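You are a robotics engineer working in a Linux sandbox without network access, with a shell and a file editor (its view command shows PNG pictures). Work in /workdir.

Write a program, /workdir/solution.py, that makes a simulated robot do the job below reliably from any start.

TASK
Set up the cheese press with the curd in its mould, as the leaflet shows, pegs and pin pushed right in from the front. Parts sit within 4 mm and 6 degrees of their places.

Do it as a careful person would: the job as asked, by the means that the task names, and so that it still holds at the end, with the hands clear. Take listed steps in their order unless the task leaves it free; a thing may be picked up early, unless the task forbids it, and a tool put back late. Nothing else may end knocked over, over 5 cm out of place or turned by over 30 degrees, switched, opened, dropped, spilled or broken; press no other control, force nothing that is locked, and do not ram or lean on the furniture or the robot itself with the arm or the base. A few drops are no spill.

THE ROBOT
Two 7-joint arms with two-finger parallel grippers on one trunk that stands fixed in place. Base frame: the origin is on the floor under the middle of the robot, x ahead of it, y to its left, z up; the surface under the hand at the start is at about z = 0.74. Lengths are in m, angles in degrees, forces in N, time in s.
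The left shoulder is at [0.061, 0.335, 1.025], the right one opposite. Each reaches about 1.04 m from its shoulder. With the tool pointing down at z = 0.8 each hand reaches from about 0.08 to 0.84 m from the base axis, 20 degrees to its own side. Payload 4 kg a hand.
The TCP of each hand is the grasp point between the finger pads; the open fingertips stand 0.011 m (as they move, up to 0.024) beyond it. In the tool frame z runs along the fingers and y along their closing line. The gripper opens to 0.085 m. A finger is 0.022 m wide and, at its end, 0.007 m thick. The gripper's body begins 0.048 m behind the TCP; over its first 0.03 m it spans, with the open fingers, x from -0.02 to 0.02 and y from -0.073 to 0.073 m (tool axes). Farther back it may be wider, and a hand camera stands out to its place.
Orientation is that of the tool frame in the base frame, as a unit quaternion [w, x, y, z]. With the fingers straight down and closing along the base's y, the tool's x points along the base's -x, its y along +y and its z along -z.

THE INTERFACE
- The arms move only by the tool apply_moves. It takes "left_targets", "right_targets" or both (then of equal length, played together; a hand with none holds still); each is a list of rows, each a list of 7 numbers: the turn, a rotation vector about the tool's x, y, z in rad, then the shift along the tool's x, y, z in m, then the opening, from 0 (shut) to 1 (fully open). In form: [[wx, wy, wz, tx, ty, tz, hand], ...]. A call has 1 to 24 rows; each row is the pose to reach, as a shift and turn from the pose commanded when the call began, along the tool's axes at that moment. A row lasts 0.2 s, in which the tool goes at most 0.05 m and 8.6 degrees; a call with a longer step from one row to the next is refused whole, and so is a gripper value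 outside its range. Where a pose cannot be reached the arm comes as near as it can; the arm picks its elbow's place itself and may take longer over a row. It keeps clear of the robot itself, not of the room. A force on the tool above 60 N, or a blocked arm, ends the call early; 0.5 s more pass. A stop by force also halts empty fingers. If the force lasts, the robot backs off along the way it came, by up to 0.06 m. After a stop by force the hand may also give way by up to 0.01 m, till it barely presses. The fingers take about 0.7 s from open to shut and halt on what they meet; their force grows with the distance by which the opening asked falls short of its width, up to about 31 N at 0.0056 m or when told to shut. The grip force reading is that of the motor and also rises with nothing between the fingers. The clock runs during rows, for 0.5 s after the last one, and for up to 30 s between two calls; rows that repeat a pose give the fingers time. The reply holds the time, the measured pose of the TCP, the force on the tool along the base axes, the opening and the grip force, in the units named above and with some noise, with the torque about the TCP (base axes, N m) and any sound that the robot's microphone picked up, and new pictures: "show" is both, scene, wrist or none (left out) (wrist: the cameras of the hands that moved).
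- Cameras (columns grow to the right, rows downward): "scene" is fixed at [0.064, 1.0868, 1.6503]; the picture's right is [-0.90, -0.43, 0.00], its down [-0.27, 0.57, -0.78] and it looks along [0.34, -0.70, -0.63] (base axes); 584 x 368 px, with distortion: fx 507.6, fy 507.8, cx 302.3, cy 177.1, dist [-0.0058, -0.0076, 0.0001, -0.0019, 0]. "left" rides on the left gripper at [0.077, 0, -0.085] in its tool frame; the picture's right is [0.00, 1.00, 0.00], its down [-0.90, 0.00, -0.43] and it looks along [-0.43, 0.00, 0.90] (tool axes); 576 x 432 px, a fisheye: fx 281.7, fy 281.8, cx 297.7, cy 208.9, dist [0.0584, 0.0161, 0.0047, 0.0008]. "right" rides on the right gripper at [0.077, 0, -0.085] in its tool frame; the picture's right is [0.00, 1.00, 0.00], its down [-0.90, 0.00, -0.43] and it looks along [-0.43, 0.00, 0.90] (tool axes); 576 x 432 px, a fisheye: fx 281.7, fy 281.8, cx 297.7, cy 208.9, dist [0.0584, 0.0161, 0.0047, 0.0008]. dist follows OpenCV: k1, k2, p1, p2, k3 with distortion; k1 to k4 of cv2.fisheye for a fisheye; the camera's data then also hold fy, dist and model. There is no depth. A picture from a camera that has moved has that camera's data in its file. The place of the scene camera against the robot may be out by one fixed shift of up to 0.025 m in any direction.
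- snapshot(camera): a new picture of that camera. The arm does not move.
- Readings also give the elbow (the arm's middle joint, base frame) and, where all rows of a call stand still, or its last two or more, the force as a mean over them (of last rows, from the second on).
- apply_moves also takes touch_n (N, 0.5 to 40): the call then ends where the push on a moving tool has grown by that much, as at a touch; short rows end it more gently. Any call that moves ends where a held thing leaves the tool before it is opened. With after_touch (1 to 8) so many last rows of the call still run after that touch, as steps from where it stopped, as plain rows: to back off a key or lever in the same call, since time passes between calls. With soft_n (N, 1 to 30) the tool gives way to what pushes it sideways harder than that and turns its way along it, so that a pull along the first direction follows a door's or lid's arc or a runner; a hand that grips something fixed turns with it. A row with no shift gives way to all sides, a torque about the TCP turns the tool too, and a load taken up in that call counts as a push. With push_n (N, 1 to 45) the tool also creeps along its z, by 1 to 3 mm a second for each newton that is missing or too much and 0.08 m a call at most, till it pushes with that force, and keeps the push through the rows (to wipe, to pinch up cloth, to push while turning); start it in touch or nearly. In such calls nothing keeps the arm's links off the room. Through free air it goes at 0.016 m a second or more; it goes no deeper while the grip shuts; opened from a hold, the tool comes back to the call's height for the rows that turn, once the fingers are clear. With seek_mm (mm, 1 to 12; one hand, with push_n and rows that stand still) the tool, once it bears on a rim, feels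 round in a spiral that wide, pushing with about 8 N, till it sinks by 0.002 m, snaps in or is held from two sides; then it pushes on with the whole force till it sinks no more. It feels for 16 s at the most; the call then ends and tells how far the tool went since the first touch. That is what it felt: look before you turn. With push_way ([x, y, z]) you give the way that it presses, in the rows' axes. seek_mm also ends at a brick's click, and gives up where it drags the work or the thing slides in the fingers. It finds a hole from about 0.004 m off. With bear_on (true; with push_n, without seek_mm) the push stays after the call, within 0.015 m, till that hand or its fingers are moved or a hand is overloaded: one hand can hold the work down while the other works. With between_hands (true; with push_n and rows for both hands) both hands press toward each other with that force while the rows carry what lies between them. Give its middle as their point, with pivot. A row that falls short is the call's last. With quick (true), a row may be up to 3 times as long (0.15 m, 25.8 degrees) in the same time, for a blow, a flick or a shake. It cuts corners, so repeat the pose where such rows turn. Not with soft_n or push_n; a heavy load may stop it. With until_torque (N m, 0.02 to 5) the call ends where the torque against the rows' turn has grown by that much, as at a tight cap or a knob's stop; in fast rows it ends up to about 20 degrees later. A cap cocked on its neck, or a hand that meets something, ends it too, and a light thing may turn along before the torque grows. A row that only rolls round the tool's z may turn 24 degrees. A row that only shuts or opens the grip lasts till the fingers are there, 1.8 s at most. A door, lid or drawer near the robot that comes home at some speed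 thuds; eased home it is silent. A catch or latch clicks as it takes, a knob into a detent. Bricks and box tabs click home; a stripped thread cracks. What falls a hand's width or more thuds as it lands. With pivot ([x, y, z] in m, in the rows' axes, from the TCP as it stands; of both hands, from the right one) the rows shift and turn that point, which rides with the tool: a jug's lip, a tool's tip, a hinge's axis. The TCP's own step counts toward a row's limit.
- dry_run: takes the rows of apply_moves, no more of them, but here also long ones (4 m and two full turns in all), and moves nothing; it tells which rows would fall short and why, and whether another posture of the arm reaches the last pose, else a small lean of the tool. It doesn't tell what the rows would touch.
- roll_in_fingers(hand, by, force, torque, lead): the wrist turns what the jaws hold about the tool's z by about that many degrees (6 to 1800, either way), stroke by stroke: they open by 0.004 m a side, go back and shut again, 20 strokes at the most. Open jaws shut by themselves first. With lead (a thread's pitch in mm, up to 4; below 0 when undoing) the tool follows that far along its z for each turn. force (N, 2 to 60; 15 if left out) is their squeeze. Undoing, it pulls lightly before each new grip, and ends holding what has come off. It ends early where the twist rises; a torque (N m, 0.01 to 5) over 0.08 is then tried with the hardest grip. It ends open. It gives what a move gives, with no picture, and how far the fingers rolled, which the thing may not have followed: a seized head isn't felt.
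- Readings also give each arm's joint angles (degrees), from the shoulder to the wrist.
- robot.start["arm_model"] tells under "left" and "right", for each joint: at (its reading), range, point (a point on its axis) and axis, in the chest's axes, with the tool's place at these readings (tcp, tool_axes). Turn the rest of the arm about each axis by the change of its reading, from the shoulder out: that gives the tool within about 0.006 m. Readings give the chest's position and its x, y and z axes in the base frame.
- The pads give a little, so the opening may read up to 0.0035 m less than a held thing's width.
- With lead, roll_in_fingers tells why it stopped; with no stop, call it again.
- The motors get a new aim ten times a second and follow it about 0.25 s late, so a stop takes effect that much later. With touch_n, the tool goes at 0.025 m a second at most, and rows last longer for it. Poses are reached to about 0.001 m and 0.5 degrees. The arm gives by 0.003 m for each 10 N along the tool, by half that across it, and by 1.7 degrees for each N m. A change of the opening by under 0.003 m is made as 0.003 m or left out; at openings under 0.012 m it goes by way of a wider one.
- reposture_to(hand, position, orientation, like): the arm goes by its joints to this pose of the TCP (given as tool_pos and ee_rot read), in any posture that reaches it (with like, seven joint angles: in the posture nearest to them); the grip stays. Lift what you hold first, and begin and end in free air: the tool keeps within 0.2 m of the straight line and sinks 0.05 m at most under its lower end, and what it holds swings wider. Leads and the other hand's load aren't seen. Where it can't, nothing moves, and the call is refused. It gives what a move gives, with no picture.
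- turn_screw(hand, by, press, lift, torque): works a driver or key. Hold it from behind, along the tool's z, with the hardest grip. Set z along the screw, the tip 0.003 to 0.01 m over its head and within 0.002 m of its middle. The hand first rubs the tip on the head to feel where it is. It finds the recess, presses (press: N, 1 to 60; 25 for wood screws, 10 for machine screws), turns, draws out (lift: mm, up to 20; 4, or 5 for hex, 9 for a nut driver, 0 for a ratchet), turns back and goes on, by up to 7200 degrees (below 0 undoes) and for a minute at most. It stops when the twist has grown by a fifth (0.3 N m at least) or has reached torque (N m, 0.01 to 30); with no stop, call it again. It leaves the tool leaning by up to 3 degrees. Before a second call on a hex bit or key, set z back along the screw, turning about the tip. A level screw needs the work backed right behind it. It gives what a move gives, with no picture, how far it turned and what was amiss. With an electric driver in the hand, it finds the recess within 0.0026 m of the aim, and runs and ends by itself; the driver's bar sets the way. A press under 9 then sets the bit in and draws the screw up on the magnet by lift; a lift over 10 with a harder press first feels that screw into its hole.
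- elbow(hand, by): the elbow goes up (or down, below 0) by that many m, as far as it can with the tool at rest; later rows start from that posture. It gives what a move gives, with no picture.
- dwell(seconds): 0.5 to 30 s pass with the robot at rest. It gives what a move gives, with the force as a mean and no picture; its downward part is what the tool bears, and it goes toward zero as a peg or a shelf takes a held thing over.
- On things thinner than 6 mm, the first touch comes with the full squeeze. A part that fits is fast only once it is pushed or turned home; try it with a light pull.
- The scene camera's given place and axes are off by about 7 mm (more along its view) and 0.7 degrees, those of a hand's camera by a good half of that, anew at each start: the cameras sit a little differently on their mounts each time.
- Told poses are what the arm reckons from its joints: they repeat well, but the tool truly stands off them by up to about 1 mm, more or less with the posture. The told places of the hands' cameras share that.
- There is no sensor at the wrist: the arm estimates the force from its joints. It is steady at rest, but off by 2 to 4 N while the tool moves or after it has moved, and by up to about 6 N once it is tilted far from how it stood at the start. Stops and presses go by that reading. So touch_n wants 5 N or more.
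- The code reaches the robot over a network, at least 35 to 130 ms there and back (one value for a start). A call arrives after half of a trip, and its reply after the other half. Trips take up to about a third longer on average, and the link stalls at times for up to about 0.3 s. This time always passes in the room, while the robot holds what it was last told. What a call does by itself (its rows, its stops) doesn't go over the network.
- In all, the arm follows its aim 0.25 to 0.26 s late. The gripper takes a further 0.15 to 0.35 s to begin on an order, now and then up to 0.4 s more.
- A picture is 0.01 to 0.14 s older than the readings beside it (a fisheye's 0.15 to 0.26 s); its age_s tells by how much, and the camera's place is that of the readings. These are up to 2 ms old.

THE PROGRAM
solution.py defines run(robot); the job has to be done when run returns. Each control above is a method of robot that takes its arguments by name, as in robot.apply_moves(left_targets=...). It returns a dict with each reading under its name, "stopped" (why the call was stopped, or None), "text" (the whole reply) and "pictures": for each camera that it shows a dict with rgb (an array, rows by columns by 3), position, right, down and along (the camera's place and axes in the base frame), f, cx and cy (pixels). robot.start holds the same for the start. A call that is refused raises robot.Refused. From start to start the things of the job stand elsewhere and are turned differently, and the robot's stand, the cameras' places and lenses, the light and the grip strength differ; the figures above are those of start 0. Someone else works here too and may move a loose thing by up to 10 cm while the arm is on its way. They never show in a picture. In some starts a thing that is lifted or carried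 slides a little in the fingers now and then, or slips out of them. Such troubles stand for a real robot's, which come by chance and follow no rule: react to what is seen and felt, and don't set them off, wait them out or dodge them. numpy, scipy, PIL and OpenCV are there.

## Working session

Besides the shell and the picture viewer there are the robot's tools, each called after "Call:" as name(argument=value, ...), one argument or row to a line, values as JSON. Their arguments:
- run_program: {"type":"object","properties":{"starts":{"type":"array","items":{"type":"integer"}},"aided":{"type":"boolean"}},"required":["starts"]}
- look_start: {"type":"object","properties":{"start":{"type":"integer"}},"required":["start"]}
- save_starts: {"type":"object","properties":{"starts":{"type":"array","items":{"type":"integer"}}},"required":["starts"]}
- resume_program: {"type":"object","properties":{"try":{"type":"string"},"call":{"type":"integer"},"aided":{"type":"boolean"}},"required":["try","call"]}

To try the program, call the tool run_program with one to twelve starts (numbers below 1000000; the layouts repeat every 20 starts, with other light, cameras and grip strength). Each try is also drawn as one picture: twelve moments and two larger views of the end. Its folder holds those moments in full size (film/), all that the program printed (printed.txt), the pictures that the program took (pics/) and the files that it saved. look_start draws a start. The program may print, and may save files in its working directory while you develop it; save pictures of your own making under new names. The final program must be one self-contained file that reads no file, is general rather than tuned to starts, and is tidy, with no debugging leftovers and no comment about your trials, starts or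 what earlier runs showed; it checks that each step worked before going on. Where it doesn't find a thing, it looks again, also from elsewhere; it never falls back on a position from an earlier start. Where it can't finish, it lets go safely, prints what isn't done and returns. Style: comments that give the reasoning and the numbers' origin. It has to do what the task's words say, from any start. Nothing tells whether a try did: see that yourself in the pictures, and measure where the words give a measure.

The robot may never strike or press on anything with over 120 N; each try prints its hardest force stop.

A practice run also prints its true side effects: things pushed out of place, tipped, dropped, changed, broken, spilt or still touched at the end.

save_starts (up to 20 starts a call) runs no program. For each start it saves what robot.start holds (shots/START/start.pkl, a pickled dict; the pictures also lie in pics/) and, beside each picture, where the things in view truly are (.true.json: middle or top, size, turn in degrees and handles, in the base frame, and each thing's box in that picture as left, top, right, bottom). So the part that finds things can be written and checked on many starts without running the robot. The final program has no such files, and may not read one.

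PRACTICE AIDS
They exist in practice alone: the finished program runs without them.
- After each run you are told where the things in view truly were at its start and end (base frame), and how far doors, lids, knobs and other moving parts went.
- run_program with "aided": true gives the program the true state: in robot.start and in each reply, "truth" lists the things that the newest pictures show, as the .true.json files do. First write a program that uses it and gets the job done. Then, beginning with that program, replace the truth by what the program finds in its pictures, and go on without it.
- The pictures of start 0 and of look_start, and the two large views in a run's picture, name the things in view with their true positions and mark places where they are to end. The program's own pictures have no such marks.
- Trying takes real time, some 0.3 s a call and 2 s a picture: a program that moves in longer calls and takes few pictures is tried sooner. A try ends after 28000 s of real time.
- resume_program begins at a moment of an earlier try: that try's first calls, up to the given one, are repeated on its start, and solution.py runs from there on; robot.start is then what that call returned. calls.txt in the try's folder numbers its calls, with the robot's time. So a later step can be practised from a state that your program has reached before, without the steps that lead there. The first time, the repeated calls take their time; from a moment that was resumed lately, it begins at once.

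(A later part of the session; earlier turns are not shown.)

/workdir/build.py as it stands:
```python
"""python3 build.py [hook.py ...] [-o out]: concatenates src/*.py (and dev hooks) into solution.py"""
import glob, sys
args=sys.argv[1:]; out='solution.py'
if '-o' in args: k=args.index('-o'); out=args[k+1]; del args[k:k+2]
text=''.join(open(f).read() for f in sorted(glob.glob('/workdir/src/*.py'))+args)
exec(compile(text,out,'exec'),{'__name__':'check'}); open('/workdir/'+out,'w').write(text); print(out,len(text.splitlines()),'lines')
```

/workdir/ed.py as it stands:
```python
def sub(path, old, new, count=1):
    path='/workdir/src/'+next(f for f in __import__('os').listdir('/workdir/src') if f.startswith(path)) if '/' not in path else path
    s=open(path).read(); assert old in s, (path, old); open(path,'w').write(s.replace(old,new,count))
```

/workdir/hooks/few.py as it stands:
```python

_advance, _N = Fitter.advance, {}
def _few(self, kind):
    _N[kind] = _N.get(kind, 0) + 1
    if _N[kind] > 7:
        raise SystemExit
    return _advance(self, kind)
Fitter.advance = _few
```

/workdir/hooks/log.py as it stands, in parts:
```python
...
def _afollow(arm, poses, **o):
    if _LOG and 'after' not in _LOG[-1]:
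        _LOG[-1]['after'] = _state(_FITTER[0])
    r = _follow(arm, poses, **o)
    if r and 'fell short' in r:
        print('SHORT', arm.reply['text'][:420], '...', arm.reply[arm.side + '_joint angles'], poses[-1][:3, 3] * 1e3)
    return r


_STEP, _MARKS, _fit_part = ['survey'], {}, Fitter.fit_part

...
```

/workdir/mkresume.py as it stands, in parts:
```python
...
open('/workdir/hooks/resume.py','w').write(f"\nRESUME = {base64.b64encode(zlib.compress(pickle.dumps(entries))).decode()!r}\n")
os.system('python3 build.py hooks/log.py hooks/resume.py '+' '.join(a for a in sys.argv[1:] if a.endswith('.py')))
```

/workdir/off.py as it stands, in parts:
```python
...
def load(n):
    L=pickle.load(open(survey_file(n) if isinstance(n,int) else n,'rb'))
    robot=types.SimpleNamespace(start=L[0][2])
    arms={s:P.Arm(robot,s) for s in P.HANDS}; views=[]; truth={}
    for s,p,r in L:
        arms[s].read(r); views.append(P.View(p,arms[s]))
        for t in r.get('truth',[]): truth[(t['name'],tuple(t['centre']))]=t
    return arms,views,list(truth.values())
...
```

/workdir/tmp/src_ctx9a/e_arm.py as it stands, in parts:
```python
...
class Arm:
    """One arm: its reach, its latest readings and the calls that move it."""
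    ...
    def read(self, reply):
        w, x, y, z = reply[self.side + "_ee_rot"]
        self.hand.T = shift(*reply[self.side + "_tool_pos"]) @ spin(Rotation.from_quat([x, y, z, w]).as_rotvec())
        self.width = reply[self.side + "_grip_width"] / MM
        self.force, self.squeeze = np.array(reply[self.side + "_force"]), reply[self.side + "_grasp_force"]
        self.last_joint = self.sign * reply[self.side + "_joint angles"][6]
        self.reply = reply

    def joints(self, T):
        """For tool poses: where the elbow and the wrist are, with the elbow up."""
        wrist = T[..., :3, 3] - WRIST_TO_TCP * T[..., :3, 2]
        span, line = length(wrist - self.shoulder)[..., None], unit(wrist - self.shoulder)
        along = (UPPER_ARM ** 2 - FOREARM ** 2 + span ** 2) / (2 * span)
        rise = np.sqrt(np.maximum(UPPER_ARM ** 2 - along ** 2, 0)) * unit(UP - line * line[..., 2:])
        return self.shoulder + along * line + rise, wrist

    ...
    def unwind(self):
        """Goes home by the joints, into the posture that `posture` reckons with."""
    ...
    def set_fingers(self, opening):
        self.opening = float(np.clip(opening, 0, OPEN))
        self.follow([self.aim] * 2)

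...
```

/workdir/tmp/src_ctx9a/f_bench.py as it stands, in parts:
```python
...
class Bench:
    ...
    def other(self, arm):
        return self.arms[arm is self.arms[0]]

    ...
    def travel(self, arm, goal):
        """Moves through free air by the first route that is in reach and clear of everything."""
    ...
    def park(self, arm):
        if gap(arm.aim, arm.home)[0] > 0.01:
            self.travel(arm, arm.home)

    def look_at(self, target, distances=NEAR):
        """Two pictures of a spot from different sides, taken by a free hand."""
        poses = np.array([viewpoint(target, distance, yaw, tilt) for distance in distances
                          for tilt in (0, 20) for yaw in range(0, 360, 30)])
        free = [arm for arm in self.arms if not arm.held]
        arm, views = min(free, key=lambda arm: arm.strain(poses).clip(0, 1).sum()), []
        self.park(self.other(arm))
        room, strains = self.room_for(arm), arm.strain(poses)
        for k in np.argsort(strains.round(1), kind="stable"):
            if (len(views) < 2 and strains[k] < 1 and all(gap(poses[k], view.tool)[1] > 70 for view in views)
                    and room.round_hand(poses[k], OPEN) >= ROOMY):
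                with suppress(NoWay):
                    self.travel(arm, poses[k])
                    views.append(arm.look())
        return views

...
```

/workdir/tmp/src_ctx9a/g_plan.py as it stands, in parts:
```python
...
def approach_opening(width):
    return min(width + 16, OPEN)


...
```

```bash
cd /workdir; cat src/a_geom.py src/c_sight.py
```

```text
import itertools
from contextlib import contextmanager, nullcontext, suppress
from functools import cached_property, lru_cache

import cv2
import numpy as np
from scipy.spatial import cKDTree
from scipy.spatial.transform import Rotation

MM = 0.001
HANDS = ("left", "right")
UP = np.array([0.0, 0.0, 1.0])
TABLE_Z = 0.74


# ---------------------------------------------------------------- poses (4 x 4 matrices)

def shift(x=0.0, y=0.0, z=0.0):
    T = np.eye(4)
    T[:3, 3] = x, y, z
    return T


def at(x=0.0, y=0.0, z=0.0):
    """A shift in mm."""
    return shift(x * MM, y * MM, z * MM)


def moved(T, vector):
    return shift(*vector) @ T


def spin(vector):
    T = np.eye(4)
    T[:3, :3] = cv2.Rodrigues(np.array(vector, float))[0]
    return T


def turn(axis, degrees):
    return spin(np.radians(degrees) * np.eye(3)["xyz".index(axis)])


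def inv(T):
    out = np.eye(4)
    out[:3, :3] = T[:3, :3].T
    out[:3, 3] = -T[:3, :3].T @ T[:3, 3]
    return out


def carry(T, points):
    return np.asarray(points, float) @ T[:3, :3].T + T[:3, 3]


def twist(T):
    """Shift and rotation vector of a pose, as six numbers."""
    return np.r_[T[:3, 3], Rotation.from_matrix(T[:3, :3]).as_rotvec()]


def untwist(six):
    return shift(*six[:3]) @ spin(six[3:])


def gap(A, B):
    """Distance (m) and angle (degrees) between two poses."""
    six = twist(inv(A) @ B)
    return length(six[:3]), np.degrees(length(six[3:]))


def heading(vector):
    return np.degrees(np.arctan2(vector[1], vector[0]))


def dot(a, b):
    return np.einsum("...i,...i", a, b)


def length(v):
    return np.sqrt(dot(v, v))


def angle_between(a, b):
    return np.degrees(np.arccos(np.clip(dot(unit(a), unit(b)), -1, 1)))


def unit(v):
    return v / np.maximum(length(v), 1e-12)[..., None]


def within(points, low, high):
    return np.logical_and.reduce([(points[..., k] > low[k]) & (points[..., k] < high[k]) for k in range(len(low))])


# ---------------------------------------------------------------- solids, given in mm

class Box:
    """A block with edges rounded by `bevel`; `T` turns it out of the part's axes."""

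    def __init__(self, x, y, z, foot=True, bevel=0.0, T=np.eye(4)):
        self.lo, self.hi = np.sort(np.array([x, y, z], float), axis=1).T * MM
        self.foot, self.bevel, self.T, self.back = foot, bevel * MM, T, inv(T)
        self.corners = carry(T, list(itertools.product(*zip(self.lo, self.hi))))

    @cached_property
    def edges(self):
        """Edge samples, their tangents, and the normals of the two faces that meet there."""
        found, axes = [], np.eye(3)
        for along in range(3):
            a, b = (along + 1) % 3, (along + 2) % 3
            for s, t in itertools.product((-1, 1), repeat=2):
                middle = (self.lo + self.hi + (s * axes[a] + t * axes[b]) * (self.hi - self.lo)) / 2
                half = axes[along] * (self.hi - self.lo) / 2
                # Where wood stands on wood, the crease shows only as a soft shadow.
                if self.foot or middle[2] > self.lo[2] + 0.1 * MM:
                    points, tangents = segment(middle - half, middle + half)
                    found.append((points, tangents, 0 * points + s * axes[a], 0 * points + t * axes[b]))
        return [np.vstack(column) for column in zip(*found)]

    def outline(self, eye):
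        points, tangents, one, two = self.edges
        # A rounded edge shows where the line of sight grazes it, or else at its middle.
        a, b = [((carry(self.back, eye) - points) * normal).sum(axis=1, keepdims=True) for normal in (one, two)]
        outward = unit(np.where(a * b < 0, abs(b) * one + abs(a) * two, one + two))
        return carry(self.T, points + self.bevel * (outward - one - two)), tangents @ self.T[:3, :3].T

    def skin(self, spacing):
        ticks = [np.linspace(a, b, int((b - a) / spacing) + 2) for a, b in zip(self.lo, self.hi)]
        points = np.stack(np.meshgrid(*ticks), axis=-1).reshape(-1, 3)
        return carry(self.T, points[((points == self.lo) | (points == self.hi)).any(axis=1)])

    def hit(self, eye, rays):
        """The share of each ray after which it enters the solid; inf where it misses."""
        eye, rays = carry(self.back, eye), self.back[:3, :3] @ rays.T + 1e-12
        inset = 0.3 * self.bevel                       # keeps the corners inside the rounding
        a, b = (self.lo + inset - eye)[:, None] / rays, (self.hi - inset - eye)[:, None] / rays
        near, far = np.minimum(a, b).max(axis=0), np.maximum(a, b).min(axis=0)
        return np.where((near < far) & (far > 0), near, np.inf)

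    def distance(self, points):
        points = carry(self.back, points)
        return length(np.maximum(np.maximum(self.lo - points, points - self.hi), 0))


class Lathe:
    """A turned solid. A profile point is (radius, height), plus 0 if no edge shows there."""

    def __init__(self, profile, at=(0, 0, 0), axis="z", squash=1.0):
        aligned = {"x": turn("y", 90), "y": turn("x", -90), "z": np.eye(4)}[axis]
        self.T = shift(*np.array(at) * MM) @ aligned @ np.diag([1, squash, 1, 1])
        self.back = np.linalg.inv(self.T)
        self.profile = np.array([p[:2] for p in profile], float) * MM
        self.rims = [circle(p[0] * MM, p[1] * MM) for p in profile if p[0] > 0 and len(p) == 2]
        self.corners = carry(self.T, np.vstack([circle(r, z, 16)[0] for r, z in self.profile]))

    def outline(self, eye):
        eye = carry(self.back, eye)
        found = list(self.rims)
        for (r0, z0), (r1, z1) in zip(self.profile, self.profile[1:]):
            if z1 - z0 > 2.5 * MM:                     # an outer wall: add its two grazing lines
                cosine = (r0 + (r1 - r0) / (z1 - z0) * (eye[2] - z0)) / max(np.hypot(*eye[:2]), 1e-9)
                for side in (-1, 1) if abs(cosine) < 1 else ():
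                    a = np.arctan2(eye[1], eye[0]) + side * np.arccos(cosine)
                    out = np.array([np.cos(a), np.sin(a), 0])
                    found.append(segment(out * r0 + UP * z0, out * r1 + UP * z1))
        points, tangents = joined(found)
        return carry(self.T, points), tangents @ self.T[:3, :3].T

    def skin(self, spacing):
        rings = [circle(r, z, int(2 * np.pi * r / spacing) + 1)[0]
                 for a, b in zip(self.profile, self.profile[1:])
                 for r, z in np.linspace(a, b, int(length(b - a) / spacing) + 2)]
        return carry(self.T, np.vstack(rings))

    def hit(self, eye, rays):
        o, d = carry(self.back, eye), rays @ self.back[:3, :3].T
        best = np.full(len(d), np.inf)
        with np.errstate(all="ignore"):
            for (r0, z0), (r1, z1) in zip(self.profile, self.profile[1:]):
                if abs(z1 - z0) < 1e-6:
                    t = (z0 - o[2]) / d[:, 2]
                    r = np.hypot(o[0] + t * d[:, 0], o[1] + t * d[:, 1])
                    best = np.where((t > 0) & (t < best) & ((r - r0) * (r - r1) < 0), t, best)
                    continue
                slope = (r1 - r0) / (z1 - z0)
                r = r0 + slope * (o[2] - z0)
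                a = d[:, 0] ** 2 + d[:, 1] ** 2 - (slope * d[:, 2]) ** 2
                b = o[0] * d[:, 0] + o[1] * d[:, 1] - r * slope * d[:, 2]
                root = np.sqrt(b * b - a * (o[0] ** 2 + o[1] ** 2 - r * r))
                for t in ((-b - root) / a, (-b + root) / a):
                    z = o[2] + t * d[:, 2]
                    best = np.where((t > 0) & (t < best) & ((z - z0) * (z - z1) < 0), t, best)
        return best

    def distance(self, points):
        q = carry(self.back, points)
        q = np.c_[np.hypot(q[:, 0], q[:, 1]), q[:, 2]][:, None]
        a, b = self.profile[:-1], self.profile[1:]
        share = np.clip(((q - a) * (b - a)).sum(-1) / np.maximum(((b - a) ** 2).sum(-1), 1e-12), 0, 1)
        nearest = length(q - a - share[..., None] * (b - a)).min(axis=1)
        with np.errstate(all="ignore"):
            r = a[:, 0] + (q[..., 1] - a[:, 1]) * (b - a)[:, 0] / (b - a)[:, 1]
        crossings = (((a[:, 1] > q[..., 1]) != (b[:, 1] > q[..., 1])) & (r > q[..., 0])).sum(axis=1)
        return np.where(crossings % 2, 0, nearest)


def joined(edges):
    """Several runs of edge samples (points, tangents) as one."""
    return tuple(np.vstack([np.zeros((0, 3))] + [edge[k] for edge in edges]) for k in (0, 1))


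def segment(a, b):
    """Edge samples: about one per 2 mm on short edges, sparser on long ones, none in the corners."""
    n = int(min(length(b - a) / (2 * MM), 2.5 * np.sqrt(length(b - a) / MM)))
    share = (np.arange(n)[:, None] + 1) / (n + 1)
    return a + share * (b - a), np.tile(unit(b - a), (n, 1))


def circle(radius, z, n=None):
    a = np.linspace(0, 2 * np.pi, n or int(np.clip(radius / MM * 2.5, 16, 72)), endpoint=False)
    return (np.c_[radius * np.cos(a), radius * np.sin(a), z + 0 * a],
            np.c_[-np.sin(a), np.cos(a), 0 * a])


def round_hole(radius, at, axis="z"):
    """The rim of a hole, as an edge drawn on a solid's face."""
    return Lathe([(radius, 0)], at, axis).outline(np.zeros(3))


def square_hole(half, at):
    corners = (np.array([(1, 1, 0), (-1, 1, 0), (-1, -1, 0), (1, -1, 0)]) * half + at) * MM
    return joined([segment(corners[k - 1], corners[k]) for k in range(4)])


class Shape:
    """Solids, plus edges that are only drawn on their faces."""

    def __init__(self, solids, marks=()):
        self.solids, self.marks = solids, list(marks)
        self.corners = np.vstack([s.corners for s in solids])
        self.lo, self.hi = self.corners.min(axis=0), self.corners.max(axis=0)
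        self.middle = (self.lo + self.hi) / 2
        self.radius = length(self.corners - self.middle).max() + MM

    @cached_property
    def skin(self):
        return np.vstack([s.skin(max(4 * MM, self.radius / 45)) for s in self.solids])

    def outline(self, eye):
        return joined([s.outline(eye) for s in self.solids] + self.marks)

    def hit(self, eye, rays):
        near = length(self.middle - eye) ** 2 - (unit(rays) @ (self.middle - eye)) ** 2 < self.radius ** 2
        share = np.full(len(rays), np.inf)
        if near.any():
            rays = rays[near]
            share[near] = np.min([s.hit(eye, rays) for s in self.solids], axis=0)
        return share

    def hides(self, eye, points):
        rays = points - eye
        return self.hit(eye, rays) < 1 - 0.6 * MM / length(rays)

    def distances(self, points, limit):
        """The distance of each point from the shape, up to `limit`."""
        near, result = within(points, self.lo - limit, self.hi + limit), np.full(len(points), limit)
        if near.any():
            result[near] = np.min([s.distance(points[near]) for s in self.solids], axis=0).clip(0, limit)
        return result


# ---------------------------------------------------------------- seeing

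class Body:
    """A thing with a pose: in the base frame, or on a parent (the frame, or a hand)."""

    def __init__(self, shape=None, T=np.eye(4), parent=None, kind=None):
        self.shape, self.T, self.parent, self.kind = shape, T, parent, kind

    @property
    def world(self):
        return self.parent.world @ self.T if self.parent else self.T

    def attach(self, parent):
        self.T = inv(parent.world) @ self.world if parent else self.world
        self.parent = parent

    def chain(self):
        return [self] + (self.parent.chain() if self.parent else [])


COARSE = 4                                     # px


class View:
    """One picture of a hand's fisheye camera."""

    def __init__(self, picture, arm):
        self.rgb = np.asarray(picture["rgb"])
        self.focal, self.centre = np.float32([[picture["f"], picture["fy"]], [picture["cx"], picture["cy"]]])
        self.dist = np.float32(picture["dist"])
        self.hand, self.mount = arm.hand, arm.mount
        self.fingers = [Body(shape, parent=arm.hand) for shape in hand_shapes(round(arm.width), 1.0)]
        # The camera's axes are told with one more digit than the tool's quaternion.
        axes = Rotation.from_matrix(np.c_[picture["right"], picture["down"], picture["along"]]).as_matrix()
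        self.tool = arm.hand.T.copy()
        self.tool[:3, :3] = axes @ MOUNT[:3, :3].T
        # Colour counts for more than brightness: shading moves an edge, a change of hue doesn't.
        image = self.rgb.astype(np.float32)
        grey = image.mean(axis=2, keepdims=True)
        self.image = cv2.GaussianBlur(grey + 1.5 * (image - grey), (0, 0), 0.6)

    @cached_property
    def gradients(self):
        soft = cv2.GaussianBlur(self.image, (0, 0), 1.2)
        return cv2.Sobel(soft, -1, 1, 0) / 8, cv2.Sobel(soft, -1, 0, 1) / 8

    def pose_of(self, body):
        """A body's pose in the camera frame; None stands for the base frame."""
        if body is None:
            return inv(self.tool @ self.mount.T)
        if body is self.hand:
            return inv(self.mount.T)
        return self.pose_of(body.parent) @ body.T

    def bend(self, angle):
        """OpenCV's fisheye law: the radius in the picture for an angle off the axis."""
        (k1, k2, k3, k4), square = self.dist, angle * angle
        return angle * (1 + square * (k1 + square * (k2 + square * (k3 + square * k4))))

    def project(self, points):
        x, y, z = np.moveaxis(points, -1, 0)
        r = np.sqrt(x * x + y * y) + 1e-9
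        scale = self.bend(np.arctan2(r, z)) / r
        return np.stack([x * scale * self.focal[0] + self.centre[0], y * scale * self.focal[1] + self.centre[1]], -1)

    @cached_property
    def rays(self):
        """The directions through a coarse grid of pixels, COARSE apart."""
        v, u = np.mgrid[:self.rgb.shape[0]:COARSE, :self.rgb.shape[1]:COARSE] + (COARSE - 1) / 2
        bent = (np.c_[u.ravel(), v.ravel()] - self.centre) / self.focal
        angles = np.linspace(0, 1.5, 100)
        angle = np.interp(length(bent), self.bend(angles), angles)
        return np.c_[unit(bent) * np.sin(angle)[:, None], np.cos(angle)]

    def open_rays(self, others):
        """Which of the rays meet neither the fingers nor any of `others`."""
        free = self.inside(self.project(self.rays), 0)
        for body in [*self.fingers, *others]:
            T = self.pose_of(body)
            free[free] = np.isinf(body.shape.hit(inv(T)[:3, 3], self.rays[free] @ T[:3, :3]))
        return free

    @cached_property
    def tints(self):
        """Each pixel's lightness, redness and yellowness, as logarithms against the table's grey
        (that takes out the light, the exposure and the colour cast), and the contrast round it."""
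        logs = np.log(cv2.GaussianBlur(self.rgb, (0, 0), 0.8).astype(np.float32) + 8)
        camera = inv(self.pose_of(None))
        rays = self.rays @ camera[:3, :3].T
        spots = camera[:3, 3] + rays * (TABLE_Z - camera[2, 3]) / np.minimum(rays[:, 2:], -1e-6)
        on_table = self.open_rays([]) & (abs(spots[:, 0] - 0.6) < 0.33) & (abs(spots[:, 1]) < 0.6)
        axes = np.float32([[1 / 3, 1, 0], [1 / 3, -1, 1], [1 / 3, 0, -1]])
        tints = logs @ axes
        samples = tints[::COARSE, ::COARSE].reshape(-1, 3)[on_table | (on_table.sum() < 50)]
        samples = samples[::len(samples) // 400 + 1]
        # The table is the commonest colour that is nearly neutral.
        crowd = (length((samples[:, None] - samples) / (0.15, 0.04, 0.04)) < 1).sum(axis=1)
        tints -= samples[(crowd * np.exp(-(samples[:, 1:] ** 2).sum(axis=1) / 0.2 ** 2)).argmax()]
        relief = abs(tints[..., 0] - cv2.GaussianBlur(tints[..., 0], (0, 0), 3))
        return [*cv2.split(tints), cv2.GaussianBlur(relief, (0, 0), 1.5)]

    def likeness(self, colour, where=slice(None)):
        """From 0 to 1 for each pixel: whether its tints lie in the colour's ranges."""
        margins = [np.minimum(tint[where] - low, high - tint[where]) / softness
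                   for tint, (low, high), softness in zip(self.tints, colour, (0.15, 0.04, 0.06, 0.04))]
        return np.clip(np.min(margins, axis=0) + 0.5, 0, 1)

    def inside(self, pixels, border=4):
        size = np.array(self.rgb.shape[1::-1])
        in_circle = length((pixels - self.centre) / self.focal) < 1.18
        return in_circle & within(pixels, (border, border), size - 1 - border)

    def unhidden(self, points, others, fingers=True):
        """Which of the points (camera frame) show in the picture."""
        shown = self.inside(self.project(points)) & (points[:, 2] > 0.02)
        for body in [*others, *self.fingers * fingers]:
            back = inv(self.pose_of(body))
            shown[shown] = ~body.shape.hides(back[:3, 3], carry(back, points[shown]))
        return shown

    def shown(self, body, others):
        """The share of a body that lies in the picture and isn't hidden by anything else."""
        skin = body.shape.skin[::len(body.shape.skin) // 60 + 1]
        return self.unhidden(carry(self.pose_of(body), skin), [b for b in others if b is not body]).mean()

    def edges_of(self, body, others):
        """A body's visible edge samples: camera-frame points, their pixels and their normals."""
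        T = self.pose_of(body)
        points, tangents = body.shape.outline(inv(T)[:3, 3])
        points, tangents = carry(T, points), tangents @ T[:3, :3].T
        keep = length(np.cross(unit(points), tangents)) > 0.3    # not seen end-on
        keep[keep] = self.unhidden(points[keep], [body] + [b for b in others if b is not body],
                                   fingers=body.shape is not PADS)
        points, tangents = points[keep], tangents[keep]
        pixels = self.project(points)
        along = unit(self.project(points + 1e-4 * tangents) - pixels)
        return points, pixels, np.c_[-along[:, 1], along[:, 0]]

    def search(self, pixels, normals, reach):
        """The offset (px) along each normal to the likeliest edge, and that edge's contrast."""
        steps = np.arange(-reach - 1, reach + 1.01, 0.5)
        along = np.c_[-normals[:, 1], normals[:, 0]]
        profile = 0
        for side in (-1.2, 0, 1.2):
            where = (pixels[:, None] + steps[:, None] * normals[:, None] + side * along[:, None]).astype(np.float32)
            profile = profile + cv2.remap(self.image, where, None, cv2.INTER_CUBIC, borderMode=cv2.BORDER_REPLICATE)
        slope = length(profile[:, 2:] - profile[:, :-2]) / (3 * np.sqrt(3))
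        middle, steps = slope[:, 1:-1], steps[2:-2]
        peaks = (middle > slope[:, :-2]) & (middle >= slope[:, 2:])
        score = peaks * np.sqrt(middle) * np.exp(-0.5 * (steps / (0.6 * reach)) ** 2)
        i, j = np.arange(len(pixels)), score.argmax(axis=1)
        a, b, c = slope[i, j], slope[i, j + 1], slope[i, j + 2]
        found = score[i, j] > 0
        offset = steps[j] + 0.25 * (a - c) / np.minimum(a - 2 * b + c, -1e-6)
        return np.where(found, offset, reach), b * found


def spread(x, y, z, about_x=0.0, about_y=0.0, about_z=0.0):
    """How far a pose may be off along (mm) and about (degrees) its own axes."""
    return np.diag(np.r_[np.array([x, y, z]) * MM, np.radians([about_x, about_y, about_z])])


def spread_in(axes, body_pose, doubt):
    """A spread that is given in other axes (the tool's, the table's), for use on a body."""
    R = body_pose[:3, :3].T @ axes[:3, :3]
    return np.kron(np.eye(2), R) @ doubt


def lock_on(views, body, span, others=()):
    """Tries thousands of poses within `span` of the present one and keeps the one with most edge
    under its outline. This gets `fit` past the parallel edges on which it could settle."""
    outlines = [(view, *view.edges_of(body, others)) for view in views]
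    chance, best = np.random.default_rng(0), np.zeros((1, 6))
    for share, count in ((1, 4000), (0.2, 1200), (0.05, 400)):
        moves = np.resize(best, (count, 6)) + share * chance.uniform(-1, 1, (count, 6)) @ span.T
        moves = np.vstack([best, moves])
        turns = Rotation.from_rotvec(moves[:, 3:]).as_matrix()
        scores = np.zeros(len(moves))
        for view, points, _, normals in outlines:
            if len(points):
                T, few = view.pose_of(body), slice(None, None, len(points) // 120 + 1)
                moved = (np.float32(T[:3, :3] @ turns) @ np.float32(carry(inv(T), points[few]).T)
                         + np.float32(carry(T, moves[:, :3]))[..., None])
                pixels = view.project(moved.transpose(0, 2, 1))
                across = sum(cv2.remap(g, pixels, None, cv2.INTER_LINEAR) * n[:, None]
                             for g, n in zip(view.gradients, np.float32(normals[few].T)))
                scores += np.sqrt(np.minimum(length(across), 30)).mean(axis=1) * len(points)
        best = moves[np.argsort(-scores, kind="stable")[:count // 130]]
    body.T = body.T @ untwist(best[0])


def fit(sightings, loose, others=(), reaches=(5, 4, 3, 2, 2), priors=None):
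    """Moves the `loose` bodies ({body: spread}) until the models' edges lie on the pictures' edges.

    `sightings` are (view, body) pairs; `others` may hide them. Gauss-Newton steps with a
    shrinking search range (px); a body's starting pose, or its entry in `priors`, is its prior."""
    bodies = list(loose)
    priors = {b: (priors or {}).get(b, b.T) for b in bodies}
    state = {b: np.linalg.lstsq(loose[b], twist(inv(priors[b]) @ b.T), rcond=1e-6)[0] for b in bodies}
    for reach in reaches:
        H, g = np.eye(6 * len(bodies)), -np.concatenate([state[b] for b in bodies])
        for view, body in sightings:
            points, pixels, normals = view.edges_of(body, others)
            if len(points) < 3:
                continue
            offset, contrast = view.search(pixels, normals, reach)
            pull = np.stack([((view.project(points + 1e-5 * e) - pixels) * normals).sum(axis=1) / 1e-5
                             for e in np.eye(3)], axis=1)
            J = np.zeros((len(points), len(g)))
            for k, b in enumerate(bodies):
                if b is view.mount:
                    J[:, 6 * k:6 * k + 6] = -np.c_[pull, np.cross(points, pull)] @ loose[b]
                elif b in body.chain():
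                    T = view.pose_of(b)
                    local = pull @ T[:3, :3]
                    J[:, 6 * k:6 * k + 6] = np.c_[local, np.cross(carry(inv(T), points), local)] @ loose[b]
            # Neighbouring samples share their errors, so each counts as if the picture were 1.3 px
            # in doubt and the model 0.5 mm.
            doubt = 1.3 ** 2 + (0.5 * MM * length(pull)) ** 2
            weight = np.clip(contrast / 7, 0, 1) ** 2 / (1 + (offset / (0.35 * reach)) ** 2) ** 2 / doubt
            H += J.T @ (J * weight[:, None])
            g += J.T @ (weight * offset)
        step = np.linalg.solve(H, g).reshape(-1, 6)
        for b, change in zip(bodies, step):
            state[b] = state[b] + change
            b.T = priors[b] @ untwist(loose[b] @ state[b])


def support(views, body, others=()):
    """The share of a body's visible edges that the pictures show where the model has them."""
    hits = []
    for view in views:
        _, pixels, normals = view.edges_of(body, others)
        if len(pixels):
            offset, contrast = view.search(pixels, normals, 2)
            hits.append(np.clip(contrast / 6, 0, 1) ** 2 * np.exp(-0.5 * (offset / 0.7) ** 2))
    return np.concatenate(hits).sum() / (sum(map(len, hits)) + 10) if hits else 0.0


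def refit(views, body, near, far, others):
    """Fits a body that should lie within the spread `near` of its pose, and returns its support.
    If a pose up to `far` off matches clearly better, the body has moved and gets that one."""
    sightings, start = [(view, body) for view in views], body.T
    fit(sightings, {body: near}, others, (6, 4, 3, 2, 2))
    stayed, score = body.T, support(views, body, others)
    if far is not None and score < 0.7:
        body.T = start
        lock_on(views, body, far, others)
        fit(sightings, {body: near + far / 5}, others)
        if support(views, body, others) < score + 0.1:
            body.T = stayed
    return support(views, body, others)
```

```bash
cd /workdir; export OMP_NUM_THREADS=1 OPENBLAS_NUM_THREADS=1 PYTHONPATH=$PYTHONPATH:/workdir:/workdir/tmp
cat > tmp/e1.py <<'EOF'
from ed import sub
sub('e', '''        self.last_joint = self.sign * reply[self.side + "_joint angles"][6]
''', '''        joints = reply[self.side + "_joint angles"]
        # With its second joint bent backward, the arm soon meets the end of its first one.
        self.twisted, self.last_joint = joints[1] < -3, self.sign * joints[6]
''')
sub('f', '''            self.travel(arm, arm.home)
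''', '''            self.travel(arm, arm.home)
        if arm.twisted and not arm.held:
            arm.unwind()
''')
sub('h', '''        self.park(self.other(arm))
        arm.set_fingers(approach_opening(grasp.width))
        in_part''', '''        self.park(self.other(arm))
        if arm.twisted:
            self.park(arm)
        arm.set_fingers(approach_opening(grasp.width))
        in_part''')
sub('hooks/log.py', '''    if r and 'fell short' in r:''', '''    if r and 'fell short' in r and 'lift_off' not in [fr.name for fr in traceback.extract_stack()]:''')
sub('hooks/log.py', '''_STEP, _MARKS, _fit_part =''', '''_unwind = Arm.unwind
def _dunwind(arm):
    j = arm.reply[arm.side + '_joint angles']
    _unwind(arm)
    if _STEP[0] != 'survey': print(f"UNWIND{arm.side[0]}{np.round(j[:3])}>{np.round(arm.reply[arm.side + '_joint angles'][:3])}", end=' ')
Arm.unwind = _dunwind
_STEP, _MARKS, _fit_part =''')
EOF
python3 tmp/e1.py; python3 build.py hooks/log.py hooks/few.py; python3 - <<'EOF'
import pickle,glob
s=pickle.load(open(sorted(glob.glob('/workdir/shots/*/start.pkl'))[0],'rb'))
for side in ('left','right'):
    print(side,[ (j['range']) if isinstance(j,dict) else j for j in (s['arm_model'][side] if isinstance(s['arm_model'][side],list) else [s['arm_model'][side]])])
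EOF
```

```text
solution.py 2107 lines
left [[[-175.0, 175.0], [-126.0, 126.0], [-175.0, 175.0], [2.0, 145.0], [-175.0, 175.0], [-117.0, 117.0], [-175.0, 175.0]]]
right [[[-175.0, 175.0], [-126.0, 126.0], [-175.0, 175.0], [2.0, 145.0], [-175.0, 175.0], [-117.0, 117.0], [-175.0, 175.0]]]
```

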